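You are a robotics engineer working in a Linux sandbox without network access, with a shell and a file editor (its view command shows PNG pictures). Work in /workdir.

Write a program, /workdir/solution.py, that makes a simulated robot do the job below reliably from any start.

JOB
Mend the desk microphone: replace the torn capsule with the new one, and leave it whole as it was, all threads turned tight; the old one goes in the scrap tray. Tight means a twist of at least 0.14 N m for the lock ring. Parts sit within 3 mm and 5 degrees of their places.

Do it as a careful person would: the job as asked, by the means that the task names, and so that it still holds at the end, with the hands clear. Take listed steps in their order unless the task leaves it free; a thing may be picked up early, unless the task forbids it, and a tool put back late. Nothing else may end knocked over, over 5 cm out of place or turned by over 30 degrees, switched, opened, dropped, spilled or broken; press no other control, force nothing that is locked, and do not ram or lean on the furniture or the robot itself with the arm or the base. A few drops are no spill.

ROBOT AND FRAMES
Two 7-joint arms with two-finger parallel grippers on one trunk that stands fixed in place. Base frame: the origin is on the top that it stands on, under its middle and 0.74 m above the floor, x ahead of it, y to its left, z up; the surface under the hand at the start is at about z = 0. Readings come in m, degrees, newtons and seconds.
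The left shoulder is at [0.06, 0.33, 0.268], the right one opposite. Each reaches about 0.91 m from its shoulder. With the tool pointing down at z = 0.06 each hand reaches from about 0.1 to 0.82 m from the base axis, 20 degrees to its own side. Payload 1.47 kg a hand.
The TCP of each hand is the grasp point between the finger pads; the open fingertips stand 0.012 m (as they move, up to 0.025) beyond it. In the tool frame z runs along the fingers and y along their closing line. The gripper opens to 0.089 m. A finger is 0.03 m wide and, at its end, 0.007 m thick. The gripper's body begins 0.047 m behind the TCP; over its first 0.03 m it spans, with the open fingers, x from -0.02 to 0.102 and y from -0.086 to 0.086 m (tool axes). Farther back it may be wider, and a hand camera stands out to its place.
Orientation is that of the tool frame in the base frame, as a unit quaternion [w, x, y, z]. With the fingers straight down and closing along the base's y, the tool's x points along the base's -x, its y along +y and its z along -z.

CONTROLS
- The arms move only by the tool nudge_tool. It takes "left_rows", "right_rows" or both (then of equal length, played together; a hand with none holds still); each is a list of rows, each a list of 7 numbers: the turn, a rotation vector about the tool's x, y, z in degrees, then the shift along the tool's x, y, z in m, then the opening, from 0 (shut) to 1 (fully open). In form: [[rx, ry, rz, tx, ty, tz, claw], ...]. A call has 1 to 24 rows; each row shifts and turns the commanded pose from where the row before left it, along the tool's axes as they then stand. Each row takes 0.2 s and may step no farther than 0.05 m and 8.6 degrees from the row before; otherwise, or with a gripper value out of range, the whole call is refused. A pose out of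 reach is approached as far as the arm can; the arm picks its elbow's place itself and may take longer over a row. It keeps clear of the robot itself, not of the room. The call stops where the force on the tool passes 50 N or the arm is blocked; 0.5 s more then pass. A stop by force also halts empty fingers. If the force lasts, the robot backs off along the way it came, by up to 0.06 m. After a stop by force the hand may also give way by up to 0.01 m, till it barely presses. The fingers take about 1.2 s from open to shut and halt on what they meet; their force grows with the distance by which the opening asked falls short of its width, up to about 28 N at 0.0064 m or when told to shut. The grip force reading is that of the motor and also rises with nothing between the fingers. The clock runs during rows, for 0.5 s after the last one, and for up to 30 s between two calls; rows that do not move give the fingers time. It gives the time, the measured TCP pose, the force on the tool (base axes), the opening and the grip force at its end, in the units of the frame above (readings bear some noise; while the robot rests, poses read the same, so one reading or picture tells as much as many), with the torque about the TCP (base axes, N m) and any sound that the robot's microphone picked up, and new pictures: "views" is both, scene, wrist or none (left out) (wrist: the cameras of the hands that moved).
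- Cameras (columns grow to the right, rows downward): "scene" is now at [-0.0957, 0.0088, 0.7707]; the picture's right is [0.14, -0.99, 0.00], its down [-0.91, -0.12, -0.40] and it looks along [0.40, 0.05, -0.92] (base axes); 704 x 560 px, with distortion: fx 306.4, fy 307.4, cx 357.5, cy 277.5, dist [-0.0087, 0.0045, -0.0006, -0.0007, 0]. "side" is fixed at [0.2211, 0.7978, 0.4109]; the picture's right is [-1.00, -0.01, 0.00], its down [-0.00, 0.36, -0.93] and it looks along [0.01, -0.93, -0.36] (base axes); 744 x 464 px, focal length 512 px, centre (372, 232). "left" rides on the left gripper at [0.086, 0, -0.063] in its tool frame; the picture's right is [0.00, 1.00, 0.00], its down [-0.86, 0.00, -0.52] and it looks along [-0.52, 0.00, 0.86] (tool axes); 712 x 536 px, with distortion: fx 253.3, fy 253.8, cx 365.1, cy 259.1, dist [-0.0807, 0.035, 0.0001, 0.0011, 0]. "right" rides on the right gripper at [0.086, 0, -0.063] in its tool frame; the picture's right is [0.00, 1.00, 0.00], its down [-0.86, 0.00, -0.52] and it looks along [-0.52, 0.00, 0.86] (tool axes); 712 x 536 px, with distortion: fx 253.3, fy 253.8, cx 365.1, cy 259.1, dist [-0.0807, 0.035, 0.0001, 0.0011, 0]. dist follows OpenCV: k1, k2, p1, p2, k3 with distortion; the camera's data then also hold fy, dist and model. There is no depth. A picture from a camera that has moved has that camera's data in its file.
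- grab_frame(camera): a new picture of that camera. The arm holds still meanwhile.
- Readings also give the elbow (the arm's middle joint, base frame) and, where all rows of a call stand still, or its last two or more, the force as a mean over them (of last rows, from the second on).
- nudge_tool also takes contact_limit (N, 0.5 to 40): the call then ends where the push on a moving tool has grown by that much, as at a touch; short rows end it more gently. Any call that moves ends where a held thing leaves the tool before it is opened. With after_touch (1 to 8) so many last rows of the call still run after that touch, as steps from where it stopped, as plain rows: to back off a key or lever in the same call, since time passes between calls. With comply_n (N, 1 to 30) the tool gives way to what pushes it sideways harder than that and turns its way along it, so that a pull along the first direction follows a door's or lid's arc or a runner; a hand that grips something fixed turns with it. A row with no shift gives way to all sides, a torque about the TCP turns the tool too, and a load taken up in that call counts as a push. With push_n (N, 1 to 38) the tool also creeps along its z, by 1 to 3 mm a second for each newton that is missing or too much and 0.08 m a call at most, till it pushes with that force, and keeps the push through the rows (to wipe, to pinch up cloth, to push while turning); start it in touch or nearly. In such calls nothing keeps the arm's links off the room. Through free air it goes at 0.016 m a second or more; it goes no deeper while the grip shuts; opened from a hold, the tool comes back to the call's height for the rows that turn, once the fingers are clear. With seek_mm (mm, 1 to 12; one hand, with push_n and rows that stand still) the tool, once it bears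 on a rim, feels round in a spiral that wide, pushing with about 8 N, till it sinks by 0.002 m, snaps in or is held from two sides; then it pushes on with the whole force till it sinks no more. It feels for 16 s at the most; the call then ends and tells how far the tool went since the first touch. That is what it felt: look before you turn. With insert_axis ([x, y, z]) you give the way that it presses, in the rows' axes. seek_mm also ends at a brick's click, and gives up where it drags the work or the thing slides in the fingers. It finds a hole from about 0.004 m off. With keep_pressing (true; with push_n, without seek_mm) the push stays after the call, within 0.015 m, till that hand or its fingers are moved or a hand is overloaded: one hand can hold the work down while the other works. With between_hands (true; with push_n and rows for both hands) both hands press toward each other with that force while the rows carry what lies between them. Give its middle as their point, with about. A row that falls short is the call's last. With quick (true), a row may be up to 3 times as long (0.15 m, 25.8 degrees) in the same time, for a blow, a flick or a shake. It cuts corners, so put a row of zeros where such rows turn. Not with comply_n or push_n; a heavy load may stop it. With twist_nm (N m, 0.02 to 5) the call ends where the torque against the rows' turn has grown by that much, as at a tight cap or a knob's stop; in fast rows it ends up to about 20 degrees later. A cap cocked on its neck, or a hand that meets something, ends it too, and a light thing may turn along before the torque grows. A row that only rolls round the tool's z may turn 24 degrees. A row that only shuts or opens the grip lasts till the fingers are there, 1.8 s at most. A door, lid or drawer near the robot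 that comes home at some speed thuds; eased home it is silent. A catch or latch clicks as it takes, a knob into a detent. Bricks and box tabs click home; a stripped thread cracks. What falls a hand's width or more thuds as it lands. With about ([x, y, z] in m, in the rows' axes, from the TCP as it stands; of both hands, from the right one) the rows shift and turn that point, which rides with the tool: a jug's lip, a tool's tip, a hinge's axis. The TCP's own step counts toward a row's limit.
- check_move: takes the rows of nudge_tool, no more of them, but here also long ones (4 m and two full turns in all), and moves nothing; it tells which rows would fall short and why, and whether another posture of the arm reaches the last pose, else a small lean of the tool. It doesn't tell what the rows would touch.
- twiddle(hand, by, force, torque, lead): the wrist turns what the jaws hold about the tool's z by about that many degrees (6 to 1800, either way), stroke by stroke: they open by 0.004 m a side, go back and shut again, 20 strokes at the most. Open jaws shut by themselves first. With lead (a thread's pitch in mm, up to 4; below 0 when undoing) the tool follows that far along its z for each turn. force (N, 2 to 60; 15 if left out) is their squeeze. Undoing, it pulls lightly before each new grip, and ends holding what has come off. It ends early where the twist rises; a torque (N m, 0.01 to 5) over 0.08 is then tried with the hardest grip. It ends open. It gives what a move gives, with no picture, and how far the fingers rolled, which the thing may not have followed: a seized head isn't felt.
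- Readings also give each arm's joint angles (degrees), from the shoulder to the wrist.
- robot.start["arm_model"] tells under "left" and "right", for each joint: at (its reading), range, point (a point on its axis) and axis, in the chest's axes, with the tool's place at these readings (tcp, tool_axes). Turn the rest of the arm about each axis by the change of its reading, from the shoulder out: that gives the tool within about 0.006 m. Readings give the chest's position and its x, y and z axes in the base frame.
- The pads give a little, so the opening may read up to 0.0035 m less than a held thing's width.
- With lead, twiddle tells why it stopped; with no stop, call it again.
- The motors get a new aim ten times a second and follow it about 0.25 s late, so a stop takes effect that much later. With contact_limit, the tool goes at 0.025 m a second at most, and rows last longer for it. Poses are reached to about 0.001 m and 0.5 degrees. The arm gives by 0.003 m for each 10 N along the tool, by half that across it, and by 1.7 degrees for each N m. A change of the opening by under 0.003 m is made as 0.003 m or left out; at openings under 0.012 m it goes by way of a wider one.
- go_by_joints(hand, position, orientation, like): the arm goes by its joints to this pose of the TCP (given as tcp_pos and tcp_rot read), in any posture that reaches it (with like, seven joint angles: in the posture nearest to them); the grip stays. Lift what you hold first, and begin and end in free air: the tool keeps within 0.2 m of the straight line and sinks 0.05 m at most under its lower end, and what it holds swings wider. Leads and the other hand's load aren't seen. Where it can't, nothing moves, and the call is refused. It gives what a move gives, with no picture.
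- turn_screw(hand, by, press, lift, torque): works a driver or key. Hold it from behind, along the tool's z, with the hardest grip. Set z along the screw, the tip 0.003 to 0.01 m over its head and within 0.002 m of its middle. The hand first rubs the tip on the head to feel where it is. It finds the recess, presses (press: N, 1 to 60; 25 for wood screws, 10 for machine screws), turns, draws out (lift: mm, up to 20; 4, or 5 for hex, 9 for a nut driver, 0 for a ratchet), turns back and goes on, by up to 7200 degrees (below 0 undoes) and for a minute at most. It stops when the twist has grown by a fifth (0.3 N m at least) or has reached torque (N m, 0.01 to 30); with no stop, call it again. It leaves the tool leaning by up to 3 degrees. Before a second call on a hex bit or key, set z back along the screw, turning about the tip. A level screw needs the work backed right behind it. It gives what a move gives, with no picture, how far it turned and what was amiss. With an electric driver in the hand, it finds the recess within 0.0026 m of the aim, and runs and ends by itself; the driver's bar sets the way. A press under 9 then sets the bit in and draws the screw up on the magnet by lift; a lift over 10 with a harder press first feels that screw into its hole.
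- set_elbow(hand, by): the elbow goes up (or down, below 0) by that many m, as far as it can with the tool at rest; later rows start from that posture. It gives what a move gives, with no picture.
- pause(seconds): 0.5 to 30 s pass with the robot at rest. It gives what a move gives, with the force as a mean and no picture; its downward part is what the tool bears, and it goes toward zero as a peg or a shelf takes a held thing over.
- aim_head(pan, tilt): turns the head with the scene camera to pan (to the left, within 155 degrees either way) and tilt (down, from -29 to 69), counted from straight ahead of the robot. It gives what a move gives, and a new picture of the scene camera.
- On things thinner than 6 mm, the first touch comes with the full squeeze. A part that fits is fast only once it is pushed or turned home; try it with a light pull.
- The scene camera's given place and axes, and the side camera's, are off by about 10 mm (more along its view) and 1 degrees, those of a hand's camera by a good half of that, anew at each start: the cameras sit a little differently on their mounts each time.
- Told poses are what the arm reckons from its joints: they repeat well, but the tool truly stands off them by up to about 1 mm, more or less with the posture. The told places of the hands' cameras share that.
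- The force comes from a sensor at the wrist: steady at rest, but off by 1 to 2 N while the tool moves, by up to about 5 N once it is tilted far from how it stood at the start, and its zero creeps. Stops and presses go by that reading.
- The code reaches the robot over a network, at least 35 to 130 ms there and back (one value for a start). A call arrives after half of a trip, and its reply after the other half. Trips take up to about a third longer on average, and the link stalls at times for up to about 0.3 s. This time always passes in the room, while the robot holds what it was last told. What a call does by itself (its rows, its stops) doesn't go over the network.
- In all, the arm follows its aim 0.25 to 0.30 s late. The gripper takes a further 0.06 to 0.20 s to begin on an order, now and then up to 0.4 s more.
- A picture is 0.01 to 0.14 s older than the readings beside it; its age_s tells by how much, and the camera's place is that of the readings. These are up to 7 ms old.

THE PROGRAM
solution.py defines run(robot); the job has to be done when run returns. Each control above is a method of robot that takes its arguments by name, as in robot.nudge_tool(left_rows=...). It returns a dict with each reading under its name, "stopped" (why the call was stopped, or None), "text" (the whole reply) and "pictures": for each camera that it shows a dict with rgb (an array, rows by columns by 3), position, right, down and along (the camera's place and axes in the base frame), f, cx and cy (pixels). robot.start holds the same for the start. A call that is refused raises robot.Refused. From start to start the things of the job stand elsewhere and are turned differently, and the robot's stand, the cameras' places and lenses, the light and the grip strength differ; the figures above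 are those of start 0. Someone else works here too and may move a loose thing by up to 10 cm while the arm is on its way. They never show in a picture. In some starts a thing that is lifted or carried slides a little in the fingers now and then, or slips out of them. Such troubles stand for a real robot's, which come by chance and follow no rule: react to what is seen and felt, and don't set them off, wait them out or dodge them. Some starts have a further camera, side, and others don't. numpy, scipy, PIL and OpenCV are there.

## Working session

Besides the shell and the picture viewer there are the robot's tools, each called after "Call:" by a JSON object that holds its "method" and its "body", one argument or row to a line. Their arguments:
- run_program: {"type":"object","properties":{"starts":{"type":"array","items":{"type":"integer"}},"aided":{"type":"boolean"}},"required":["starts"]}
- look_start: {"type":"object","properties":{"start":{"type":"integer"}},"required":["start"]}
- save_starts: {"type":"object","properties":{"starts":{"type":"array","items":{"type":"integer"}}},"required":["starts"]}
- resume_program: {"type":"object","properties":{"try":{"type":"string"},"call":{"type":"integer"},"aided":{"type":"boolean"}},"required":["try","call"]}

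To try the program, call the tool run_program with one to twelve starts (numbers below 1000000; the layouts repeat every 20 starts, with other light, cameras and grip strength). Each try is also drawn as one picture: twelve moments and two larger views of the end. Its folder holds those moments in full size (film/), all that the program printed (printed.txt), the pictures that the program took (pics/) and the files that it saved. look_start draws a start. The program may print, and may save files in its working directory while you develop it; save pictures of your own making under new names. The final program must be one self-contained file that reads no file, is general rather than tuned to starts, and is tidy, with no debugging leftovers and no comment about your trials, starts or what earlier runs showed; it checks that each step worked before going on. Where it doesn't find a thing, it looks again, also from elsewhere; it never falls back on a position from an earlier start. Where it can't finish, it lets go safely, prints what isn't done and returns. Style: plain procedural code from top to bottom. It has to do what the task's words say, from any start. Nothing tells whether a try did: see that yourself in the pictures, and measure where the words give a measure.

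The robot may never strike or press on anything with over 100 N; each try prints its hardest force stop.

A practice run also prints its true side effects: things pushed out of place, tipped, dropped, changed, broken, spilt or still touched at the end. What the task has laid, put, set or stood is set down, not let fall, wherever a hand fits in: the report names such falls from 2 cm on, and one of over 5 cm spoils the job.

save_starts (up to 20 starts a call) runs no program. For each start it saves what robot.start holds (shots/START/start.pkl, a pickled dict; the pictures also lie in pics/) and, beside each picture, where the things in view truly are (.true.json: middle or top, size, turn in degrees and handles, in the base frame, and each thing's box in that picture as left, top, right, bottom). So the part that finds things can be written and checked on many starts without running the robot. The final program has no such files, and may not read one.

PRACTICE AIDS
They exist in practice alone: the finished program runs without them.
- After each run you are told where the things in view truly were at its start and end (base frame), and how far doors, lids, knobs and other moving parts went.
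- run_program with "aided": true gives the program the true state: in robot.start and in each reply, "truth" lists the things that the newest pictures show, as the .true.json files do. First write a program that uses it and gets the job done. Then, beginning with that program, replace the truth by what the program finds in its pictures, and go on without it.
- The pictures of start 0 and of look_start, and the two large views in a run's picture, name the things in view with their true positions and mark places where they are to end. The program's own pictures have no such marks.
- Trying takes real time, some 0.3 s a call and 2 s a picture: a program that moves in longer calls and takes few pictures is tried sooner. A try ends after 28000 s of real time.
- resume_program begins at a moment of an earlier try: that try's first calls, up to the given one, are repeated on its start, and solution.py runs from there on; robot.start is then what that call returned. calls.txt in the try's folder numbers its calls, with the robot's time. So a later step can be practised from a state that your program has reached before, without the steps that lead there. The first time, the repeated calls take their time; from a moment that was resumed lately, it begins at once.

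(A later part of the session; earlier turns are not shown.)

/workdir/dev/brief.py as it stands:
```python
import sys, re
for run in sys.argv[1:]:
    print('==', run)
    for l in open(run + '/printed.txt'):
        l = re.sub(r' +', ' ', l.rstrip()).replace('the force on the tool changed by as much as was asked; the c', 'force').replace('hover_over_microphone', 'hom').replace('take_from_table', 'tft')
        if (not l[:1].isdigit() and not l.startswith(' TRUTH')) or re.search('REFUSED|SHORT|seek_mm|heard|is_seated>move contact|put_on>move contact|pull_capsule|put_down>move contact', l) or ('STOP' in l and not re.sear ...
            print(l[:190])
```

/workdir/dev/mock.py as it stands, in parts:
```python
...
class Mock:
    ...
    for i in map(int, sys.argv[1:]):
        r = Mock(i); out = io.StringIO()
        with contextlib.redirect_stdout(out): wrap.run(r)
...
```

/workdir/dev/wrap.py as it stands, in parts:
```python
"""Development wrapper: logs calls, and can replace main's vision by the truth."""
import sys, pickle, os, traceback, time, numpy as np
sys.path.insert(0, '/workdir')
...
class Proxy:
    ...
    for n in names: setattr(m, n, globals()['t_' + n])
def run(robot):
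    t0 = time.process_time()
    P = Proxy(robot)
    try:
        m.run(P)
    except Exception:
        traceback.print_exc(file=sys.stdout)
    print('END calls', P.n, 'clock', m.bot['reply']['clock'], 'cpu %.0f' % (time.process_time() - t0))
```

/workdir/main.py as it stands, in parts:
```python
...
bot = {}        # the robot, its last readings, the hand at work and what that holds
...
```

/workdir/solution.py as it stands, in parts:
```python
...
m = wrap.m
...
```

Call:
{"method": "run_program", "body": {
  "starts": [20,21,22,23,24,25,26,27,28,29],
  "aided": true
}}

```text
start 20: the program ran to its end; ended at 37 s after 25 calls; force stops 0; side effects: none; picture: runs/028_start20/film.png
truly, at the start (base frame, m): microphone body middle [0.206, 0.066, 0.053], turned -37.0 degrees; mesh grille middle [0.206, 0.066, 0.119], turned -37.0 degrees; new capsule middle [0.264, -0.273, 0.007], turned -11.0 degrees; lock ring middle [0.206, 0.066, 0.085], turned -37.0 degrees; scrap tray top [0.225, 0.28, 0.003], turned -90.0 degrees; microphone leaflet middle [0.447, 0.067, 0.133], turned -82.0 degrees; scrap tray middle [0.225, 0.28, 0.013], turned -90.0 degrees; silica gel box middle [0.295, 0.62, 0.03], turned -99.0 degrees
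truly, at the end (base frame, m): microphone body middle [0.206, 0.066, 0.053], turned -37.0 degrees; mesh grille middle [0.206, 0.066, 0.119], turned -37.0 degrees; new capsule middle [0.264, -0.273, 0.007], turned -11.0 degrees; lock ring middle [0.206, 0.066, 0.085], turned -37.0 degrees; scrap tray top [0.225, 0.28, 0.003], turned -90.0 degrees
  
5 [11] l attempt>survey pan=0 tilt=66 p=[0.2941 0.2208 0.6005] y=155 F=[0.0, 0.2, 0.1] Tz=0.0 op=0.0889  
    TRUTH microphone body ([0.206, 0.066, 0.053], 'yaw', -37.0, 'tilt', 0, [0.0, 0.106])
    TRUTH scrap tray ([0.225, 0.28, 0.003], 'yaw', -90.0, 'tilt', 0, 0)
    TRUTH microphone leaflet None
    TRUTH new capsule ([0.264, -0.273, 0.007], 'yaw', -11.0, 'tilt', 92, [-0.001, 0.014])
6 [13] l choose_fitter>use>rest>swing  p=[ 0.1941 -0.0389  0.8999] y=110 F=[-0.1, -0.1, -0.1] Tz=0.02 op=0.0889  
7 [16] r fly_over>travel><genexpr>>swing  p=[0.2053 0.066  0.2994] y=130 F=[0.1, -0.1, 0.2] Tz=0.01 op=0.0889  
    TRUTH microphone body ([0.206, 0.066, 0.053], 'yaw', -37.0, 'tilt', 0, [0.0, 0.106])
9 [17] r fly_over>travel><genexpr>>swing  p=[0.206  0.0659 0.2151] y=130 F=[0.1, 0.1, 0.3] Tz=0.01 op=0.0889  
    TRUTH microphone body ([0.206, 0.066, 0.053], 'yaw', -37.0, 'tilt', 0, [0.0, 0.106])
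11 [21] r fly_over>travel><genexpr>>swing  p=[0.2061 0.066  0.2151] y=-110 F=[0.1, -0.2, 0.3] Tz=0.0 op=0.0889  
    TRUTH microphone body ([0.206, 0.066, 0.053], 'yaw', -37.0, 'tilt', 0, [0.0, 0.106])
13 [22] r fly_over>travel><genexpr>>swing  p=[0.2062 0.0655 0.3003] y=-110 F=[-0.5, 0.0, -0.2] Tz=0.0 op=0.0889  
    TRUTH microphone body ([0.206, 0.066, 0.053], 'yaw', -37.0, 'tilt', 0, [0.0, 0.106])
15 [25] r fly_over>travel><genexpr>>swing  p=[0.2056 0.0657 0.2999] y=10 F=[0.3, 0.0, 0.1] Tz=-0.01 op=0.0889  
    TRUTH microphone body ([0.206, 0.066, 0.053], 'yaw', -37.0, 'tilt', 0, [0.0, 0.106])
17 [26] r fly_over>travel><genexpr>>swing  p=[0.2056 0.0658 0.2151] y=10 F=[0.0, 0.0, 0.1] Tz=0.0 op=0.0889  
    TRUTH microphone body ([0.206, 0.066, 0.053], 'yaw', -37.0, 'tilt', 0, [0.0, 0.106])
19 [29] r fly_over>travel><genexpr>>swing  p=[ 0.2642 -0.2734  0.2144] y=-164 F=[0.0, 0.2, 0.1] Tz=0.01 op=0.0889  
    TRUTH new capsule ([0.264, -0.273, 0.007], 'yaw', -11.0, 'tilt', 92, [-0.001, 0.014])
21 [32] r fly_over>travel><genexpr>>swing  p=[0.2238 0.2805 0.2151] y=-105 F=[-0.1, 0.1, 0.3] Tz=0.02 op=0.0889  
    TRUTH scrap tray ([0.225, 0.28, 0.013], 'yaw', -90.0, 'tilt', 0, [0.0, 0.025])
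The microphone is mended.
23 [33] r attempt><lambda>>draw_back>jaws  p=[0.2249 0.28   0.2147] y=-105 F=[0.0, 0.0, 0.2] Tz=0.0 op=0.0889  
24 [34] r rest>travel>rise>move  p=[0.225  0.2796 0.2996] y=-105 F=[0.0, 0.0, 0.2] Tz=0.0 op=0.0889  
25 [37] r rest>travel><genexpr>>swing  p=[ 0.2943 -0.22    0.6012] y=-155 F=[0.2, -0.1, -0.1] Tz=0.0 op=0.0889  
END calls 25 clock 36.9 cpu 1

start 21: the program ran to its end; ended at 36 s after 25 calls; force stops 0; side effects: none; picture: runs/028_start21/film.png
truly, at the start (base frame, m): microphone body middle [0.241, 0.013, 0.053], turned -142.0 degrees; mesh grille middle [0.241, 0.013, 0.119], turned -142.0 degrees; new capsule middle [0.179, -0.162, 0.007], turned -166.0 degrees; lock ring middle [0.241, 0.013, 0.085], turned -142.0 degrees; scrap tray top [0.225, 0.28, 0.003], turned -90.0 degrees; microphone leaflet middle [0.449, 0.048, 0.133], turned -89.0 degrees; scrap tray middle [0.225, 0.28, 0.013], turned -90.0 degrees
truly, at the end (base frame, m): microphone body middle [0.241, 0.013, 0.053], turned -142.0 degrees; mesh grille middle [0.241, 0.013, 0.119], turned -142.0 degrees; new capsule middle [0.179, -0.162, 0.007], turned -166.0 degrees; lock ring middle [0.241, 0.013, 0.085], turned -142.0 degrees; scrap tray top [0.225, 0.28, 0.003], turned -90.0 degrees
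 attempt>survey pan=0 tilt=66 p=[0.2947 0.2204 0.6006] y=155 F=[0.2, 0.2, -0.2] Tz=-0.01 op=0.0888  
    TRUTH microphone body ([0.241, 0.013, 0.053], 'yaw', -142.0, 'tilt', 0, [0.0, 0.106])
    TRUTH scrap tray ([0.225, 0.28, 0.003], 'yaw', -90.0, 'tilt', 0, 0)
    TRUTH microphone leaflet None
    TRUTH new capsule ([0.179, -0.162, 0.007], 'yaw', -166.0, 'tilt', 92, [-0.001, 0.014])
6 [12] l choose_fitter>use>rest>swing  p=[ 0.1937 -0.0381  0.9002] y=110 F=[0.3, 0.5, -0.2] Tz=-0.08 op=0.0888  
7 [16] r fly_over>travel><genexpr>>swing  p=[0.2403 0.0129 0.2994] y=122 F=[0.1, 0.3, 0.1] Tz=0.01 op=0.0888  
    TRUTH microphone body ([0.241, 0.013, 0.053], 'yaw', -142.0, 'tilt', 0, [0.0, 0.106])
9 [17] r fly_over>travel><genexpr>>swing  p=[0.2411 0.013  0.2152] y=122 F=[-0.2, 0.0, 0.2] Tz=0.01 op=0.0888  
    TRUTH microphone body ([0.241, 0.013, 0.053], 'yaw', -142.0, 'tilt', 0, [0.0, 0.106])
11 [20] r fly_over>travel><genexpr>>swing  p=[0.2411 0.013  0.2151] y=-118 F=[0.1, 0.2, 0.0] Tz=0.0 op=0.0888  
    TRUTH microphone body ([0.241, 0.013, 0.053], 'yaw', -142.0, 'tilt', 0, [0.0, 0.106])
13 [21] r fly_over>travel><genexpr>>swing  p=[0.241  0.0124 0.3001] y=-118 F=[0.1, 0.3, 0.3] Tz=0.0 op=0.0888  
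    TRUTH microphone body ([0.241, 0.013, 0.053], 'yaw', -142.0, 'tilt', 0, [0.0, 0.106])
15 [24] r fly_over>travel><genexpr>>swing  p=[0.2405 0.0128 0.2996] y=2 F=[0.0, 0.2, -0.1] Tz=0.0 op=0.0888  
    TRUTH microphone body ([0.241, 0.013, 0.053], 'yaw', -142.0, 'tilt', 0, [0.0, 0.106])
17 [26] r fly_over>travel><genexpr>>swing  p=[0.2406 0.0131 0.2144] y=2 F=[-0.1, -0.3, -0.2] Tz=0.0 op=0.0888  
    TRUTH microphone body ([0.241, 0.013, 0.053], 'yaw', -142.0, 'tilt', 0, [0.0, 0.106])
19 [29] r fly_over>travel><genexpr>>swing  p=[ 0.179  -0.1622  0.2146] y=-125 F=[0.1, 0.4, -0.1] Tz=0.0 op=0.0888  
    TRUTH new capsule ([0.179, -0.162, 0.007], 'yaw', -166.0, 'tilt', 92, [-0.001, 0.014])
21 [32] r fly_over>travel><genexpr>>swing  p=[0.2247 0.2803 0.2147] y=-105 F=[0.1, 0.1, -0.1] Tz=0.0 op=0.0888  
    TRUTH scrap tray ([0.225, 0.28, 0.013], 'yaw', -90.0, 'tilt', 0, [0.0, 0.025])
The microphone is mended.
23 [33] r attempt><lambda>>draw_back>jaws  p=[0.2248 0.2798 0.2148] y=-105 F=[0.0, -0.1, -0.3] Tz=0.0 op=0.0888  
24 [34] r rest>travel>rise>move  p=[0.2246 0.2796 0.2998] y=-105 F=[0.2, -0.2, 0.5] Tz=0.0 op=0.0888  
25 [36] r rest>travel><genexpr>>swing  p=[ 0.294  -0.2212  0.6012] y=-155 F=[0.0, 0.0, -0.5] Tz=-0.01 op=0.0888  
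END calls 25 clock 35.8 cpu 1

start 22: the program ran to its end; ended at 36 s after 24 calls; force stops 0; side effects: none; picture: runs/028_start22/film.png
truly, at the start (base frame, m): microphone body middle [0.182, -0.002, 0.053], turned -118.0 degrees; mesh grille middle [0.182, -0.002, 0.119], turned -118.0 degrees; new capsule middle [0.234, -0.296, 0.007], turned 43.0 degrees; lock ring middle [0.182, -0.002, 0.085], turned -118.0 degrees; scrap tray top [0.275, 0.23, 0.003], turned -90.0 degrees; microphone leaflet middle [0.55, 0.061, 0.133], turned -93.0 degrees; scrap tray middle [0.275, 0.23, 0.013], turned -90.0 degrees
truly, at the end (base frame, m): microphone body middle [0.182, -0.002, 0.053], turned -118.0 degrees; mesh grille middle [0.182, -0.002, 0.119], turned -118.0 degrees; new capsule middle [0.234, -0.296, 0.007], turned 43.0 degrees; lock ring middle [0.182, -0.002, 0.085], turned -118.0 degrees; scrap tray top [0.275, 0.23, 0.003], turned -90.0 degrees
[ 0.2939 -0.2206  0.6007] y=-155 F=[0.0, 0.2, -0.1] Tz=0.01 op=0.0888  
5 [11] r attempt>survey pan=0 tilt=66 p=[ 0.294  -0.2207  0.6007] y=-155 F=[0.0, 0.1, 0.2] Tz=0.0 op=0.0888  
    TRUTH microphone body ([0.182, -0.002, 0.053], 'yaw', -118.0, 'tilt', 0, [0.0, 0.106])
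    TRUTH scrap tray ([0.275, 0.23, 0.003], 'yaw', -90.0, 'tilt', 0, 0)
    TRUTH microphone leaflet None
    TRUTH new capsule ([0.234, -0.296, 0.007], 'yaw', 43.0, 'tilt', 92, [-0.001, 0.014])
6 [13] l choose_fitter>use>rest>swing  p=[ 0.1936 -0.0391  0.8999] y=110 F=[-0.1, -0.1, 0.0] Tz=0.01 op=0.0888  
7 [16] r fly_over>travel><genexpr>>swing  p=[ 0.1816 -0.0021  0.3002] y=130 F=[0.1, -0.1, 0.4] Tz=0.0 op=0.0888  
    TRUTH microphone body ([0.182, -0.002, 0.053], 'yaw', -118.0, 'tilt', 0, [0.0, 0.106])
9 [17] r fly_over>travel><genexpr>>swing  p=[ 0.182  -0.0015  0.2152] y=130 F=[0.1, 0.0, 0.0] Tz=0.01 op=0.0888  
    TRUTH microphone body ([0.182, -0.002, 0.053], 'yaw', -118.0, 'tilt', 0, [0.0, 0.106])
11 [20] r fly_over>travel><genexpr>>swing  p=[ 0.1817 -0.0016  0.2147] y=-110 F=[-0.2, 0.0, 0.0] Tz=-0.01 op=0.0888  
    TRUTH microphone body ([0.182, -0.002, 0.053], 'yaw', -118.0, 'tilt', 0, [0.0, 0.106])
13 [22] r fly_over>travel><genexpr>>swing  p=[ 0.1819 -0.0017  0.2995] y=-110 F=[0.0, 0.4, 0.2] Tz=0.0 op=0.0888  
    TRUTH microphone body ([0.182, -0.002, 0.053], 'yaw', -118.0, 'tilt', 0, [0.0, 0.106])
15 [25] r fly_over>travel><genexpr>>swing  p=[ 0.182  -0.0018  0.2996] y=10 F=[0.1, -0.1, 0.3] Tz=0.0 op=0.0888  
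    TRUTH microphone body ([0.182, -0.002, 0.053], 'yaw', -118.0, 'tilt', 0, [0.0, 0.106])
17 [26] r fly_over>travel><genexpr>>swing  p=[ 0.1822 -0.0021  0.2153] y=10 F=[0.1, 0.1, 0.3] Tz=0.0 op=0.0888  
    TRUTH microphone body ([0.182, -0.002, 0.053], 'yaw', -118.0, 'tilt', 0, [0.0, 0.106])
19 [29] r fly_over>travel><genexpr>>swing  p=[ 0.2338 -0.2961  0.2151] y=-169 F=[-0.2, -0.1, 0.3] Tz=0.0 op=0.0888  
    TRUTH new capsule ([0.234, -0.296, 0.007], 'yaw', 43.0, 'tilt', 92, [-0.001, 0.014])
21 [32] r fly_over>travel><genexpr>>swing  p=[0.2754 0.2298 0.2148] y=-111 F=[-0.2, 0.1, 0.2] Tz=0.0 op=0.0888  
    TRUTH scrap tray ([0.275, 0.23, 0.013], 'yaw', -90.0, 'tilt', 0, [0.0, 0.025])
The microphone is mended.
23 [34] r attempt><lambda>>draw_back>jaws  p=[0.2754 0.2298 0.2148] y=-111 F=[-0.1, -0.1, 0.3] Tz=0.0 op=0.0888  
24 [36] r rest>travel><genexpr>>swing  p=[ 0.294  -0.2214  0.6012] y=-155 F=[0.0, 0.3, 0.1] Tz=-0.01 op=0.0888  
END calls 24 clock 36.1 cpu 0

start 23: the program ran to its end; ended at 37 s after 24 calls; force stops 0; side effects: none; picture: runs/028_start23/film.png
truly, at the start (base frame, m): microphone body middle [0.167, -0.06, 0.053], turned -146.0 degrees; mesh grille middle [0.167, -0.06, 0.119], turned -146.0 degrees; new capsule middle [0.195, -0.207, 0.007], turned -33.0 degrees; lock ring middle [0.167, -0.06, 0.085], turned -146.0 degrees; scrap tray top [0.225, 0.33, 0.003], turned -90.0 degrees; microphone leaflet middle [0.449, 0.037, 0.133], turned -89.0 degrees; scrap tray middle [0.225, 0.33, 0.013], turned -90.0 degrees
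truly, at the end (base frame, m): microphone body middle [0.167, -0.06, 0.053], turned -146.0 degrees; mesh grille middle [0.167, -0.06, 0.119], turned -146.0 degrees; new capsule middle [0.195, -0.207, 0.007], turned -33.0 degrees; lock ring middle [0.167, -0.06, 0.085], turned -146.0 degrees; scrap tray top [0.225, 0.33, 0.003], turned -90.0 degrees
=[ 0.2941 -0.2207  0.6007] y=-155 F=[-0.6, 0.0, 0.5] Tz=0.0 op=0.0887  
5 [11] r attempt>survey pan=0 tilt=66 p=[ 0.2941 -0.2207  0.6006] y=-155 F=[-0.2, 0.0, 0.5] Tz=0.0 op=0.0887  
    TRUTH microphone body ([0.167, -0.06, 0.053], 'yaw', -146.0, 'tilt', 0, [0.0, 0.106])
    TRUTH scrap tray ([0.225, 0.33, 0.003], 'yaw', -90.0, 'tilt', 0, 0)
    TRUTH microphone leaflet None
    TRUTH new capsule ([0.195, -0.207, 0.007], 'yaw', -33.0, 'tilt', 92, [-0.001, 0.014])
6 [13] l choose_fitter>use>rest>swing  p=[ 0.1937 -0.038   0.9003] y=110 F=[-0.6, 0.5, -0.1] Tz=0.05 op=0.0887  
7 [16] r fly_over>travel><genexpr>>swing  p=[ 0.167  -0.0601  0.2997] y=128 F=[-0.3, -0.2, 0.8] Tz=0.0 op=0.0887  
    TRUTH microphone body ([0.167, -0.06, 0.053], 'yaw', -146.0, 'tilt', 0, [0.0, 0.106])
9 [18] r fly_over>travel><genexpr>>swing  p=[ 0.1669 -0.0601  0.2151] y=128 F=[-0.4, -0.1, 0.2] Tz=0.0 op=0.0887  
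    TRUTH microphone body ([0.167, -0.06, 0.053], 'yaw', -146.0, 'tilt', 0, [0.0, 0.106])
11 [21] r fly_over>travel><genexpr>>swing  p=[ 0.1669 -0.0603  0.2146] y=-112 F=[-0.3, -0.4, 0.4] Tz=0.0 op=0.0887  
    TRUTH microphone body ([0.167, -0.06, 0.053], 'yaw', -146.0, 'tilt', 0, [0.0, 0.106])
13 [22] r fly_over>travel><genexpr>>swing  p=[ 0.1672 -0.06    0.2999] y=-112 F=[0.2, -0.3, 0.6] Tz=0.01 op=0.0887  
    TRUTH microphone body ([0.167, -0.06, 0.053], 'yaw', -146.0, 'tilt', 0, [0.0, 0.106])
15 [26] r fly_over>travel><genexpr>>swing  p=[ 0.1673 -0.0602  0.3003] y=8 F=[-0.2, -0.3, 0.5] Tz=0.0 op=0.0887  
    TRUTH microphone body ([0.167, -0.06, 0.053], 'yaw', -146.0, 'tilt', 0, [0.0, 0.106])
17 [27] r fly_over>travel><genexpr>>swing  p=[ 0.167  -0.0602  0.2147] y=8 F=[-0.4, 0.3, 0.3] Tz=0.0 op=0.0887  
    TRUTH microphone body ([0.167, -0.06, 0.053], 'yaw', -146.0, 'tilt', 0, [0.0, 0.106])
19 [30] r fly_over>travel><genexpr>>swing  p=[ 0.1945 -0.2066  0.2141] y=-138 F=[-0.2, -0.3, 1.0] Tz=0.0 op=0.0887  
    TRUTH new capsule ([0.195, -0.207, 0.007], 'yaw', -33.0, 'tilt', 92, [-0.001, 0.014])
21 [33] r fly_over>travel><genexpr>>swing  p=[0.2247 0.3299 0.2145] y=-134 F=[-0.4, 0.4, 0.5] Tz=0.0 op=0.0887  
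    TRUTH scrap tray ([0.225, 0.33, 0.013], 'yaw', -90.0, 'tilt', 0, [0.0, 0.025])
The microphone is mended.
23 [34] r attempt><lambda>>draw_back>jaws  p=[0.225  0.3298 0.215 ] y=-134 F=[-0.2, 0.0, 0.7] Tz=0.0 op=0.0887  
24 [36] r rest>travel><genexpr>>swing  p=[ 0.294  -0.2206  0.6008] y=-155 F=[-0.4, -0.4, 0.4] Tz=-0.01 op=0.0887  
END calls 24 clock 36.5 cpu 0

start 24: the program ran to its end; ended at 40 s after 28 calls; force stops 0; side effects: none; picture: runs/028_start24/film.png
truly, at the start (base frame, m): microphone body middle [0.196, -0.138, 0.053], turned -103.0 degrees; mesh grille middle [0.196, -0.138, 0.119], turned -103.0 degrees; new capsule middle [0.189, 0.084, 0.007], turned -43.0 degrees; lock ring middle [0.196, -0.138, 0.085], turned -103.0 degrees; scrap tray top [0.275, 0.18, 0.003], turned -90.0 degrees; microphone leaflet middle [0.55, -0.126, 0.133], turned -107.0 degrees; scrap tray middle [0.275, 0.18, 0.013], turned -90.0 degrees
truly, at the end (base frame, m): microphone body middle [0.196, -0.138, 0.053], turned -103.0 degrees; mesh grille middle [0.196, -0.138, 0.119], turned -103.0 degrees; new capsule middle [0.189, 0.084, 0.007], turned -43.0 degrees; lock ring middle [0.196, -0.138, 0.085], turned -103.0 degrees; scrap tray top [0.275, 0.18, 0.003], turned -90.0 degrees
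'yaw', -43.0, 'tilt', 92, [-0.001, 0.014])
6 [12] r choose_fitter>use>rest>swing  p=[0.1938 0.0385 0.8997] y=-110 F=[0.7, 1.3, 0.5] Tz=-0.02 op=0.0888  
7 [16] l fly_over>travel><genexpr>>swing  p=[ 0.196  -0.1378  0.2993] y=-14 F=[-0.2, 0.1, 0.0] Tz=0.01 op=0.0888  
    TRUTH microphone body ([0.196, -0.138, 0.053], 'yaw', -103.0, 'tilt', 0, [0.0, 0.106])
9 [17] l fly_over>travel><genexpr>>swing  p=[ 0.1961 -0.1384  0.2149] y=-14 F=[-0.2, -0.2, -0.1] Tz=0.01 op=0.0888  
    TRUTH microphone body ([0.196, -0.138, 0.053], 'yaw', -103.0, 'tilt', 0, [0.0, 0.106])
11 [20] l fly_over>travel><genexpr>>swing  p=[ 0.1956 -0.1384  0.215 ] y=107 F=[-0.1, 0.0, 0.0] Tz=0.01 op=0.0888  
    TRUTH microphone body ([0.196, -0.138, 0.053], 'yaw', -103.0, 'tilt', 0, [0.0, 0.106])
13 [22] l fly_over>travel><genexpr>>swing  p=[ 0.1962 -0.1378  0.2993] y=106 F=[-0.1, 0.2, -0.5] Tz=0.0 op=0.0888  
    TRUTH microphone body ([0.196, -0.138, 0.053], 'yaw', -103.0, 'tilt', 0, [0.0, 0.106])
15 [25] l fly_over>travel><genexpr>>swing  p=[ 0.1964 -0.1377  0.2996] y=-134 F=[-0.2, 0.0, -0.2] Tz=0.0 op=0.0888  
    TRUTH microphone body ([0.196, -0.138, 0.053], 'yaw', -103.0, 'tilt', 0, [0.0, 0.106])
17 [26] l fly_over>travel><genexpr>>swing  p=[ 0.1957 -0.1383  0.2143] y=-134 F=[-0.6, -0.5, -0.3] Tz=0.01 op=0.0888  
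    TRUTH microphone body ([0.196, -0.138, 0.053], 'yaw', -103.0, 'tilt', 0, [0.0, 0.106])
19 [29] l fly_over>travel><genexpr>>swing  p=[0.1891 0.0844 0.2146] y=117 F=[-0.1, 0.0, -0.1] Tz=0.01 op=0.0888  
    TRUTH new capsule ([0.189, 0.084, 0.007], 'yaw', -43.0, 'tilt', 92, [-0.001, 0.014])
21 [31] l fly_over>travel><genexpr>>swing  p=[0.2754 0.1805 0.2147] y=146 F=[-0.2, 0.0, -0.2] Tz=0.01 op=0.0888  
    TRUTH scrap tray ([0.275, 0.18, 0.013], 'yaw', -90.0, 'tilt', 0, [0.0, 0.025])
23 [34] l attempt>travel><genexpr>>swing  p=[0.1891 0.0837 0.1397] y=-133 F=[-0.1, 0.1, -0.2] Tz=0.01 op=0.0888  
24 [35] l attempt>travel>move  p=[0.1886 0.0848 0.0934] y=-133 F=[-0.1, -0.2, 0.1] Tz=0.01 op=0.0888  
    TRUTH new capsule ([0.189, 0.084, 0.007], 'yaw', -43.0, 'tilt', 92, [-0.001, 0.014])
The microphone is mended.
26 [36] l attempt><lambda>>draw_back>jaws  p=[0.1886 0.0849 0.0936] y=-133 F=[-0.1, 0.0, -0.1] Tz=0.01 op=0.0888  
27 [37] l <lambda>>draw_back>rise>move  p=[0.1882 0.0844 0.2146] y=-133 F=[-0.3, -0.3, -0.4] Tz=0.0 op=0.0888  
28 [40] l rest>travel><genexpr>>swing  p=[0.294  0.2206 0.6016] y=155 F=[-0.7, -0.5, -0.2] Tz=-0.01 op=0.0888  
END calls 28 clock 39.9 cpu 1

start 25: the program ran to its end; ended at 36 s after 24 calls; force stops 0; side effects: none; picture: runs/028_start25/film.png
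truly, at the start (base frame, m): microphone body middle [0.293, 0.086, 0.053], turned -120.0 degrees; mesh grille middle [0.293, 0.086, 0.119], turned -120.0 degrees; new capsule middle [0.166, -0.251, 0.007], turned -134.0 degrees; lock ring middle [0.293, 0.086, 0.085], turned -120.0 degrees; scrap tray top [0.225, 0.33, 0.003], turned -90.0 degrees; microphone leaflet middle [0.509, 0.105, 0.133], turned -90.0 degrees; scrap tray middle [0.225, 0.33, 0.013], turned -90.0 degrees; silica gel box middle [0.295, 0.67, 0.03], turned -99.0 degrees
truly, at the end (base frame, m): microphone body middle [0.293, 0.086, 0.053], turned -120.0 degrees; mesh grille middle [0.293, 0.086, 0.119], turned -120.0 degrees; new capsule middle [0.166, -0.251, 0.007], turned -134.0 degrees; lock ring middle [0.293, 0.086, 0.085], turned -120.0 degrees; scrap tray top [0.225, 0.33, 0.003], turned -90.0 degrees
9  
4 [10] l begin>swing  p=[0.2946 0.2209 0.6011] y=155 F=[-0.2, 0.1, 0.0] Tz=0.0 op=0.0889  
5 [11] l attempt>survey pan=0 tilt=66 p=[0.2947 0.2209 0.601 ] y=155 F=[-0.3, 0.0, 0.2] Tz=0.01 op=0.0889  
    TRUTH microphone body ([0.293, 0.086, 0.053], 'yaw', -120.0, 'tilt', 0, [0.0, 0.106])
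    TRUTH scrap tray ([0.225, 0.33, 0.003], 'yaw', -90.0, 'tilt', 0, 0)
    TRUTH microphone leaflet None
    TRUTH new capsule ([0.166, -0.251, 0.007], 'yaw', -134.0, 'tilt', 92, [-0.001, 0.014])
6 [13] l choose_fitter>use>rest>swing  p=[ 0.1943 -0.0379  0.9002] y=110 F=[-0.4, 1.0, 1.1] Tz=0.02 op=0.0889  
7 [17] r fly_over>travel><genexpr>>swing  p=[0.2927 0.0859 0.2994] y=121 F=[0.1, -0.3, 0.3] Tz=0.0 op=0.0889  
    TRUTH microphone body ([0.293, 0.086, 0.053], 'yaw', -120.0, 'tilt', 0, [0.0, 0.106])
9 [18] r fly_over>travel><genexpr>>swing  p=[0.2927 0.0862 0.2147] y=121 F=[-0.2, -0.2, 0.0] Tz=0.0 op=0.0889  
    TRUTH microphone body ([0.293, 0.086, 0.053], 'yaw', -120.0, 'tilt', 0, [0.0, 0.106])
11 [21] r fly_over>travel><genexpr>>swing  p=[0.2924 0.086  0.2151] y=-119 F=[0.2, -0.2, 0.0] Tz=0.0 op=0.0889  
    TRUTH microphone body ([0.293, 0.086, 0.053], 'yaw', -120.0, 'tilt', 0, [0.0, 0.106])
13 [22] r fly_over>travel><genexpr>>swing  p=[0.2927 0.0861 0.2991] y=-119 F=[0.0, -0.2, 0.1] Tz=0.0 op=0.0889  
    TRUTH microphone body ([0.293, 0.086, 0.053], 'yaw', -120.0, 'tilt', 0, [0.0, 0.106])
15 [25] r fly_over>travel><genexpr>>swing  p=[0.2929 0.086  0.2994] y=1 F=[0.3, -0.1, -0.1] Tz=0.01 op=0.0889  
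    TRUTH microphone body ([0.293, 0.086, 0.053], 'yaw', -120.0, 'tilt', 0, [0.0, 0.106])
17 [26] r fly_over>travel><genexpr>>swing  p=[0.2921 0.0861 0.2145] y=1 F=[0.1, -0.1, -0.2] Tz=0.0 op=0.0889  
    TRUTH microphone body ([0.293, 0.086, 0.053], 'yaw', -120.0, 'tilt', 0, [0.0, 0.106])
19 [30] r fly_over>travel><genexpr>>swing  p=[ 0.2138 -0.2151  0.2143] y=-143 F=[0.0, -0.3, 0.0] Tz=-0.01 op=0.0889  
    TRUTH new capsule ([0.166, -0.251, 0.007], 'yaw', -134.0, 'tilt', 92, [-0.001, 0.014])
21 [33] r fly_over>travel><genexpr>>swing  p=[0.2244 0.3297 0.2146] y=-134 F=[-0.3, 0.0, 0.3] Tz=0.0 op=0.0889  
    TRUTH scrap tray ([0.225, 0.33, 0.013], 'yaw', -90.0, 'tilt', 0, [0.0, 0.025])
The microphone is mended.
23 [34] r attempt><lambda>>draw_back>jaws  p=[0.2246 0.3296 0.215 ] y=-134 F=[0.0, -0.3, 0.0] Tz=0.0 op=0.0889  
24 [36] r rest>travel><genexpr>>swing  p=[ 0.2942 -0.2212  0.6009] y=-155 F=[0.3, -0.1, 0.0] Tz=0.0 op=0.0889  
END calls 24 clock 35.9 cpu 1

start 26: the program ran to its end; ended at 35 s after 24 calls; force stops 0; side effects: none; picture: runs/028_start26/film.png
truly, at the start (base frame, m): microphone body middle [0.16, -0.041, 0.053], turned -61.0 degrees; mesh grille middle [0.16, -0.041, 0.119], turned -61.0 degrees; new capsule middle [0.216, -0.173, 0.007], turned -156.0 degrees; lock ring middle [0.16, -0.041, 0.085], turned -61.0 degrees; scrap tray top [0.225, 0.18, 0.003], turned -90.0 degrees; microphone leaflet middle [0.488, -0.167, 0.133], turned -73.0 degrees; scrap tray middle [0.225, 0.18, 0.013], turned -90.0 degrees
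truly, at the end (base frame, m): microphone body middle [0.16, -0.041, 0.053], turned -61.0 degrees; mesh grille middle [0.16, -0.041, 0.119], turned -61.0 degrees; new capsule middle [0.216, -0.173, 0.007], turned -156.0 degrees; lock ring middle [0.16, -0.041, 0.085], turned -61.0 degrees; scrap tray top [0.225, 0.18, 0.003], turned -90.0 degrees
42 -0.2211  0.6008] y=-155 F=[0.1, -0.4, 0.0] Tz=-0.01 op=0.0889  
5 [11] r attempt>survey pan=0 tilt=66 p=[ 0.2941 -0.2211  0.6008] y=-155 F=[0.1, -0.3, 0.0] Tz=-0.01 op=0.0889  
    TRUTH microphone body ([0.16, -0.041, 0.053], 'yaw', -61.0, 'tilt', 0, [0.0, 0.106])
    TRUTH scrap tray ([0.225, 0.18, 0.003], 'yaw', -90.0, 'tilt', 0, 0)
    TRUTH microphone leaflet None
    TRUTH new capsule ([0.216, -0.173, 0.007], 'yaw', -156.0, 'tilt', 92, [-0.001, 0.014])
6 [13] l choose_fitter>use>rest>swing  p=[ 0.1942 -0.0391  0.8994] y=110 F=[0.3, -0.9, 0.4] Tz=0.0 op=0.0889  
7 [16] r fly_over>travel><genexpr>>swing  p=[ 0.1598 -0.0411  0.2993] y=131 F=[0.1, 0.1, 0.2] Tz=-0.01 op=0.0889  
    TRUTH microphone body ([0.16, -0.041, 0.053], 'yaw', -61.0, 'tilt', 0, [0.0, 0.106])
9 [17] r fly_over>travel><genexpr>>swing  p=[ 0.16   -0.0418  0.215 ] y=131 F=[0.2, -0.2, 0.3] Tz=-0.01 op=0.0889  
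    TRUTH microphone body ([0.16, -0.041, 0.053], 'yaw', -61.0, 'tilt', 0, [0.0, 0.106])
11 [20] r fly_over>travel><genexpr>>swing  p=[ 0.1598 -0.0407  0.2146] y=-109 F=[0.1, 0.0, -0.1] Tz=-0.01 op=0.0889  
    TRUTH microphone body ([0.16, -0.041, 0.053], 'yaw', -61.0, 'tilt', 0, [0.0, 0.106])
13 [22] r fly_over>travel><genexpr>>swing  p=[ 0.16   -0.0413  0.3001] y=-109 F=[-0.1, 0.1, 0.1] Tz=-0.01 op=0.0889  
    TRUTH microphone body ([0.16, -0.041, 0.053], 'yaw', -61.0, 'tilt', 0, [0.0, 0.106])
15 [25] r fly_over>travel><genexpr>>swing  p=[ 0.1599 -0.041   0.2997] y=11 F=[0.4, 0.0, 0.2] Tz=-0.01 op=0.0889  
    TRUTH microphone body ([0.16, -0.041, 0.053], 'yaw', -61.0, 'tilt', 0, [0.0, 0.106])
17 [26] r fly_over>travel><genexpr>>swing  p=[ 0.1603 -0.0415  0.2147] y=11 F=[0.4, 0.0, 0.3] Tz=-0.01 op=0.0889  
    TRUTH microphone body ([0.16, -0.041, 0.053], 'yaw', -61.0, 'tilt', 0, [0.0, 0.106])
19 [29] r fly_over>travel><genexpr>>swing  p=[ 0.2159 -0.173   0.2152] y=-135 F=[0.0, 0.3, 0.2] Tz=-0.01 op=0.0889  
    TRUTH new capsule ([0.216, -0.173, 0.007], 'yaw', -156.0, 'tilt', 92, [-0.001, 0.014])
21 [32] r fly_over>travel><genexpr>>swing  p=[0.2244 0.1807 0.2146] y=-108 F=[0.0, -0.4, 0.2] Tz=-0.01 op=0.0889  
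    TRUTH scrap tray ([0.225, 0.18, 0.013], 'yaw', -90.0, 'tilt', 0, [0.0, 0.025])
The microphone is mended.
23 [33] r attempt><lambda>>draw_back>jaws  p=[0.2246 0.1802 0.2147] y=-108 F=[0.2, -0.3, 0.1] Tz=-0.01 op=0.0889  
24 [35] r rest>travel><genexpr>>swing  p=[ 0.2942 -0.2219  0.6013] y=-155 F=[-0.2, -0.5, 0.5] Tz=-0.01 op=0.0889  
END calls 24 clock 34.8 cpu 0

start 27: the program ran to its end; ended at 38 s after 24 calls; force stops 0; side effects: none; picture: runs/028_start27/film.png
truly, at the start (base frame, m): microphone body middle [0.269, 0.095, 0.053], turned -75.0 degrees; mesh grille middle [0.269, 0.095, 0.119], turned -75.0 degrees; new capsule middle [0.134, -0.192, 0.007], turned -175.0 degrees; lock ring middle [0.269, 0.095, 0.085], turned -75.0 degrees; scrap tray top [0.275, 0.38, 0.003], turned -90.0 degrees; microphone leaflet middle [0.484, 0.141, 0.133], turned -90.0 degrees; scrap tray middle [0.275, 0.38, 0.013], turned -90.0 degrees
truly, at the end (base frame, m): microphone body middle [0.269, 0.095, 0.053], turned -75.0 degrees; mesh grille middle [0.269, 0.095, 0.119], turned -75.0 degrees; new capsule middle [0.134, -0.192, 0.007], turned -175.0 degrees; lock ring middle [0.269, 0.095, 0.085], turned -75.0 degrees; scrap tray top [0.275, 0.38, 0.003], turned -90.0 degrees
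.0 op=0.0888  
4 [10] l begin>swing  p=[0.2941 0.2207 0.6013] y=155 F=[-0.1, 0.1, 0.2] Tz=0.0 op=0.0888  
5 [11] l attempt>survey pan=0 tilt=66 p=[0.2942 0.2209 0.6012] y=155 F=[0.0, -0.3, -0.1] Tz=0.0 op=0.0888  
    TRUTH microphone body ([0.269, 0.095, 0.053], 'yaw', -75.0, 'tilt', 0, [0.0, 0.106])
    TRUTH scrap tray ([0.275, 0.38, 0.003], 'yaw', -90.0, 'tilt', 0, 0)
    TRUTH microphone leaflet None
    TRUTH new capsule ([0.134, -0.192, 0.007], 'yaw', -175.0, 'tilt', 92, [-0.001, 0.014])
6 [14] l choose_fitter>use>rest>swing  p=[ 0.1942 -0.0382  0.9   ] y=110 F=[-0.5, -0.5, 0.0] Tz=0.09 op=0.0888  
7 [17] r fly_over>travel><genexpr>>swing  p=[0.2688 0.0949 0.2993] y=124 F=[0.1, 0.0, 0.0] Tz=0.0 op=0.0888  
    TRUTH microphone body ([0.269, 0.095, 0.053], 'yaw', -75.0, 'tilt', 0, [0.0, 0.106])
9 [18] r fly_over>travel><genexpr>>swing  p=[0.2694 0.0951 0.215 ] y=124 F=[0.2, 0.0, 0.2] Tz=0.0 op=0.0888  
    TRUTH microphone body ([0.269, 0.095, 0.053], 'yaw', -75.0, 'tilt', 0, [0.0, 0.106])
11 [21] r fly_over>travel><genexpr>>swing  p=[0.269  0.0952 0.2146] y=-116 F=[0.1, 0.1, 0.0] Tz=-0.01 op=0.0888  
    TRUTH microphone body ([0.269, 0.095, 0.053], 'yaw', -75.0, 'tilt', 0, [0.0, 0.106])
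13 [23] r fly_over>travel><genexpr>>swing  p=[0.2686 0.0947 0.2999] y=-116 F=[0.0, 0.0, -0.1] Tz=0.0 op=0.0888  
    TRUTH microphone body ([0.269, 0.095, 0.053], 'yaw', -75.0, 'tilt', 0, [0.0, 0.106])
15 [26] r fly_over>travel><genexpr>>swing  p=[0.2687 0.0948 0.2998] y=4 F=[0.1, -0.1, -0.2] Tz=0.0 op=0.0888  
    TRUTH microphone body ([0.269, 0.095, 0.053], 'yaw', -75.0, 'tilt', 0, [0.0, 0.106])
17 [28] r fly_over>travel><genexpr>>swing  p=[0.2691 0.095  0.2155] y=4 F=[0.1, 0.2, 0.0] Tz=0.0 op=0.0888  
    TRUTH microphone body ([0.269, 0.095, 0.053], 'yaw', -75.0, 'tilt', 0, [0.0, 0.106])
19 [31] r fly_over>travel><genexpr>>swing  p=[ 0.1341 -0.1921  0.2147] y=-118 F=[0.0, -0.2, -0.1] Tz=0.0 op=0.0888  
    TRUTH new capsule ([0.134, -0.192, 0.007], 'yaw', -175.0, 'tilt', 92, [-0.001, 0.014])
21 [34] r fly_over>travel><genexpr>>swing  p=[0.2574 0.3229 0.2155] y=-107 F=[0.0, 0.0, 0.3] Tz=0.0 op=0.0888  
    TRUTH scrap tray ([0.275, 0.38, 0.013], 'yaw', -90.0, 'tilt', 0, [0.0, 0.025])
The microphone is mended.
23 [36] r attempt><lambda>>draw_back>jaws  p=[0.2575 0.3226 0.2155] y=-107 F=[-0.1, -0.1, 0.0] Tz=0.0 op=0.0888  
24 [38] r rest>travel><genexpr>>swing  p=[ 0.2944 -0.221   0.601 ] y=-155 F=[0.3, 0.0, 0.1] Tz=-0.01 op=0.0888  
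END calls 24 clock 37.6 cpu 1

start 28: the program ran to its end; ended at 59 s after 43 calls; force stops 0; side effects: none; picture: runs/028_start28/film.png
truly, at the start (base frame, m): microphone body middle [0.074, 0.164, 0.053], turned -137.0 degrees; mesh grille middle [0.074, 0.164, 0.119], turned -137.0 degrees; new capsule middle [0.136, -0.003, 0.007], turned -58.0 degrees; lock ring middle [0.074, 0.164, 0.085], turned -137.0 degrees; scrap tray top [0.225, 0.43, 0.003], turned -90.0 degrees; microphone leaflet middle [0.471, 0.047, 0.133], turned -99.0 degrees; scrap tray middle [0.225, 0.43, 0.013], turned -90.0 degrees; silica gel box middle [0.295, 0.77, 0.03], turned -99.0 degrees
truly, at the end (base frame, m): microphone body middle [0.074, 0.164, 0.053], turned -137.0 degrees; mesh grille middle [0.074, 0.164, 0.119], turned -137.0 degrees; new capsule middle [0.136, -0.003, 0.007], turned -58.0 degrees; lock ring middle [0.074, 0.164, 0.085], turned -137.0 degrees; scrap tray top [0.225, 0.43, 0.003], turned -90.0 degrees
.0, 'tilt', 0, [0.0, 0.106])
22 [33] r fly_over>travel><genexpr>>swing  p=[0.0741 0.164  0.3   ] y=28 F=[-0.2, -0.1, -0.2] Tz=0.0 op=0.0889  
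23 [34] r use>fly_over>travel>move  p=[0.0737 0.1645 0.2149] y=28 F=[-0.3, 0.0, 0.2] Tz=0.0 op=0.0889  
    TRUTH microphone body ([0.074, 0.164, 0.053], 'yaw', -137.0, 'tilt', 0, [0.0, 0.106])
25 [36] r fly_over>travel>rise>move  p=[0.074  0.1636 0.2999] y=28 F=[-0.1, 0.2, -0.2] Tz=0.01 op=0.0889  
26 [39] r fly_over>travel><genexpr>>swing  p=[ 0.1359 -0.0032  0.2997] y=-103 F=[-0.2, -0.1, 0.0] Tz=0.0 op=0.0889  
27 [40] r look_at>fly_over>travel>move  p=[ 0.1364 -0.0029  0.2147] y=-103 F=[-0.1, 0.3, 0.2] Tz=-0.01 op=0.0889  
    TRUTH new capsule ([0.136, -0.003, 0.007], 'yaw', -58.0, 'tilt', 92, [-0.001, 0.014])
29 [42] r fly_over>travel>rise>move  p=[ 0.1361 -0.0031  0.3004] y=-103 F=[0.0, 0.0, -0.1] Tz=0.0 op=0.0889  
30 [44] r fly_over>travel><genexpr>>swing  p=[0.1756 0.1798 0.4083] y=-133 F=[0.0, 0.0, -0.2] Tz=0.01 op=0.0889  
31 REFUSED go_by_joints attempt>look_at>fly_over>travel><genexpr>>swing it found no way there; nothing moved
Could not collect yet: the right arm was held up on its way.
32 [44] r attempt>draw_back>jaws  p=[0.1755 0.1797 0.4086] y=-133 F=[-0.2, -0.2, 0.0] Tz=0.0 op=0.0889  
33 [47] r fly_over>travel><genexpr>>swing  p=[ 0.1359 -0.0032  0.2146] y=-103 F=[-0.1, 0.1, 0.3] Tz=0.01 op=0.0889  
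    TRUTH new capsule ([0.136, -0.003, 0.007], 'yaw', -58.0, 'tilt', 92, [-0.001, 0.014])
35 [49] r fly_over>travel><genexpr>>swing  p=[0.1508 0.0749 0.2604] y=-148 F=[-0.2, -0.1, 0.0] Tz=-0.01 op=0.0889  
36 [51] r fly_over>travel><genexpr>>swing  p=[0.1999 0.3134 0.2145] y=168 F=[-0.2, -0.1, 0.2] Tz=0.0 op=0.0889  
    TRUTH scrap tray ([0.225, 0.43, 0.013], 'yaw', -90.0, 'tilt', 0, [0.0, 0.025])
38 [52] r attempt>travel><genexpr>>swing  p=[0.1773 0.1879 0.225 ] y=-170 F=[0.0, -0.1, 0.0] Tz=0.0 op=0.0889  
39 [54] r attempt>travel><genexpr>>swing  p=[ 0.1363 -0.0032  0.0928] y=-148 F=[0.1, 0.0, 0.4] Tz=0.01 op=0.0889  
    TRUTH new capsule ([0.136, -0.003, 0.007], 'yaw', -58.0, 'tilt', 92, [-0.001, 0.014])
The microphone is mended.
41 [55] r attempt><lambda>>draw_back>jaws  p=[ 0.1363 -0.0029  0.0928] y=-148 F=[0.0, -0.3, 0.2] Tz=0.01 op=0.0889  
42 [56] r <lambda>>draw_back>rise>move  p=[ 0.1363 -0.004   0.2159] y=-148 F=[-0.2, 0.1, 0.6] Tz=0.0 op=0.0889  
43 [59] r rest>travel><genexpr>>swing  p=[ 0.2943 -0.2211  0.6013] y=-155 F=[0.0, -0.1, 0.2] Tz=-0.01 op=0.0889  
END calls 43 clock 58.9 cpu 2

start 29: the program ran to its end; ended at 34 s after 24 calls; force stops 0; side effects: none; picture: runs/028_start29/film.png
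truly, at the start (base frame, m): microphone body middle [0.214, -0.026, 0.053], turned -153.0 degrees; mesh grille middle [0.214, -0.026, 0.119], turned -153.0 degrees; new capsule middle [0.263, -0.236, 0.007], turned 148.0 degrees; lock ring middle [0.214, -0.026, 0.085], turned -153.0 degrees; scrap tray top [0.275, 0.18, 0.003], turned -90.0 degrees; scrap tray middle [0.275, 0.18, 0.013], turned -90.0 degrees; microphone leaflet middle [0.552, -0.218, 0.133], turned -87.0 degrees
truly, at the end (base frame, m): microphone body middle [0.214, -0.026, 0.053], turned -153.0 degrees; mesh grille middle [0.214, -0.026, 0.119], turned -153.0 degrees; new capsule middle [0.263, -0.236, 0.007], turned 148.0 degrees; lock ring middle [0.214, -0.026, 0.085], turned -153.0 degrees; scrap tray top [0.275, 0.18, 0.003], turned -90.0 degrees
-0.2209  0.6011] y=-155 F=[-0.2, 0.2, 0.0] Tz=0.0 op=0.0887  
5 [10] r attempt>survey pan=0 tilt=66 p=[ 0.2941 -0.2209  0.6012] y=-155 F=[-0.3, 0.2, 0.0] Tz=0.0 op=0.0887  
    TRUTH microphone body ([0.214, -0.026, 0.053], 'yaw', -153.0, 'tilt', 0, [0.0, 0.106])
    TRUTH scrap tray ([0.275, 0.18, 0.003], 'yaw', -90.0, 'tilt', 0, 0)
    TRUTH microphone leaflet None
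    TRUTH new capsule ([0.263, -0.236, 0.007], 'yaw', 148.0, 'tilt', 92, [-0.001, 0.014])
6 [12] l choose_fitter>use>rest>swing  p=[ 0.1939 -0.0383  0.8999] y=110 F=[0.0, -0.9, 0.8] Tz=0.02 op=0.0887  
7 [15] r fly_over>travel><genexpr>>swing  p=[ 0.2134 -0.0261  0.2994] y=123 F=[-0.4, -0.3, 0.3] Tz=0.0 op=0.0887  
    TRUTH microphone body ([0.214, -0.026, 0.053], 'yaw', -153.0, 'tilt', 0, [0.0, 0.106])
9 [16] r fly_over>travel><genexpr>>swing  p=[ 0.2138 -0.0257  0.2149] y=123 F=[-0.3, -0.1, -0.2] Tz=0.02 op=0.0887  
    TRUTH microphone body ([0.214, -0.026, 0.053], 'yaw', -153.0, 'tilt', 0, [0.0, 0.106])
11 [20] r fly_over>travel><genexpr>>swing  p=[ 0.2141 -0.0262  0.2146] y=-117 F=[-0.3, 0.1, -0.3] Tz=0.01 op=0.0887  
    TRUTH microphone body ([0.214, -0.026, 0.053], 'yaw', -153.0, 'tilt', 0, [0.0, 0.106])
13 [21] r fly_over>travel><genexpr>>swing  p=[ 0.2136 -0.026   0.2997] y=-117 F=[-0.1, 0.1, -0.3] Tz=0.0 op=0.0887  
    TRUTH microphone body ([0.214, -0.026, 0.053], 'yaw', -153.0, 'tilt', 0, [0.0, 0.106])
15 [24] r fly_over>travel><genexpr>>swing  p=[ 0.214  -0.0265  0.2996] y=3 F=[-0.4, 0.1, 0.1] Tz=0.0 op=0.0887  
    TRUTH microphone body ([0.214, -0.026, 0.053], 'yaw', -153.0, 'tilt', 0, [0.0, 0.106])
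17 [25] r fly_over>travel><genexpr>>swing  p=[ 0.2143 -0.0261  0.2147] y=3 F=[-0.1, -0.1, 0.0] Tz=0.01 op=0.0887  
    TRUTH microphone body ([0.214, -0.026, 0.053], 'yaw', -153.0, 'tilt', 0, [0.0, 0.106])
19 [28] r fly_over>travel><genexpr>>swing  p=[ 0.263  -0.2364  0.2152] y=-155 F=[0.1, -0.2, -0.2] Tz=0.01 op=0.0887  
    TRUTH new capsule ([0.263, -0.236, 0.007], 'yaw', 148.0, 'tilt', 92, [-0.001, 0.014])
21 [31] r fly_over>travel><genexpr>>swing  p=[0.2746 0.1807 0.2153] y=-113 F=[0.0, -0.4, 0.1] Tz=0.0 op=0.0887  
    TRUTH scrap tray ([0.275, 0.18, 0.013], 'yaw', -90.0, 'tilt', 0, [0.0, 0.025])
The microphone is mended.
23 [32] r attempt><lambda>>draw_back>jaws  p=[0.2746 0.1794 0.215 ] y=-113 F=[-0.3, -0.1, 0.2] Tz=0.0 op=0.0887  
24 [34] r rest>travel><genexpr>>swing  p=[ 0.2939 -0.2208  0.6015] y=-155 F=[-0.5, 0.1, -0.3] Tz=0.0 op=0.0887  
END calls 24 clock 33.7 cpu 0
```

```bash
cd /workdir && python3 - <<'E'
w=open('dev/wrap.py').read()
i=w.index("def run(robot):")
w=w[:i]+'''def run(robot, log='log.txt'):
    t0 = time.process_time()
    P = Proxy(robot); out = sys.stdout
    with open(log, 'w', buffering=1) as f, contextlib.redirect_stdout(f):
        try:
            m.run(P)
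        except Exception:
            traceback.print_exc(file=sys.stdout)
        print('END calls', P.n, 'clock %.0f' % m.bot['reply']['clock'], 'cpu %.0f' % (time.process_time() - t0))
    L = [l.rstrip()[:150] for l in open(log) if l.strip() and not l[0].isdigit() and not l.startswith(('    TRUTH', '    HELD', '    SEEN'))]
    print('\\n'.join(L[-8:]))
'''
w=w.replace("import sys, pickle,","import contextlib, sys, pickle,")
open('dev/wrap.py','w').write(w)
k=open('dev/mock.py').read()
i=k.index("        r = Mock(i)")
k=k[:i]+"        print(i, end=' '); wrap.run(Mock(i), f'/tmp/mock{i}.txt')\n"
open('dev/mock.py','w').write(k)
b=open('dev/brief.py').read().replace("'/printed.txt'","'/log.txt'"); open('dev/brief.py','w').write(b)
E
python3 dev/mock.py 12; tail -12 /tmp/mock12.txt | cut -c1-200
```

```text
12 Could not take the hand clear yet: the right arm was held up on its way.
Could not take the hand clear yet: the right arm was held up on its way.
Could not take the hand clear yet: the right arm was held up on its way.
Could not take the hand clear yet: the right arm was held up on its way.
Could not take the hand clear yet: the right arm was held up on its way.
Could not take the hand clear yet: the right arm was held up on its way.
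Could not take the hand clear yet: the right arm was held up on its way.
END calls 391 clock 501 cpu 6
Could not take the hand clear yet: the right arm was held up on its way.
387 [498] r attempt>draw_back>jaws  p=[0.052 0.168 0.215] y=173 F=[0, 0, 0] Tz=0 op=0.089  
Could not take the hand clear yet: the right arm was held up on its way.
388 [499] r attempt>draw_back>jaws  p=[0.052 0.168 0.215] y=173 F=[0, 0, 0] Tz=0 op=0.089  
Could not take the hand clear yet: the right arm was held up on its way.
389 [499] r attempt>draw_back>jaws  p=[0.052 0.168 0.215] y=173 F=[0, 0, 0] Tz=0 op=0.089  
Could not take the hand clear yet: the right arm was held up on its way.
390 [500] r attempt>draw_back>jaws  p=[0.052 0.168 0.215] y=173 F=[0, 0, 0] Tz=0 op=0.089  
Could not take the hand clear yet: the right arm was held up on its way.
391 [501] r attempt>draw_back>jaws  p=[0.052 0.168 0.215] y=173 F=[0, 0, 0] Tz=0 op=0.089  
Could not take the hand clear yet: the right arm was held up on its way.
END calls 391 clock 501 cpu 6
```

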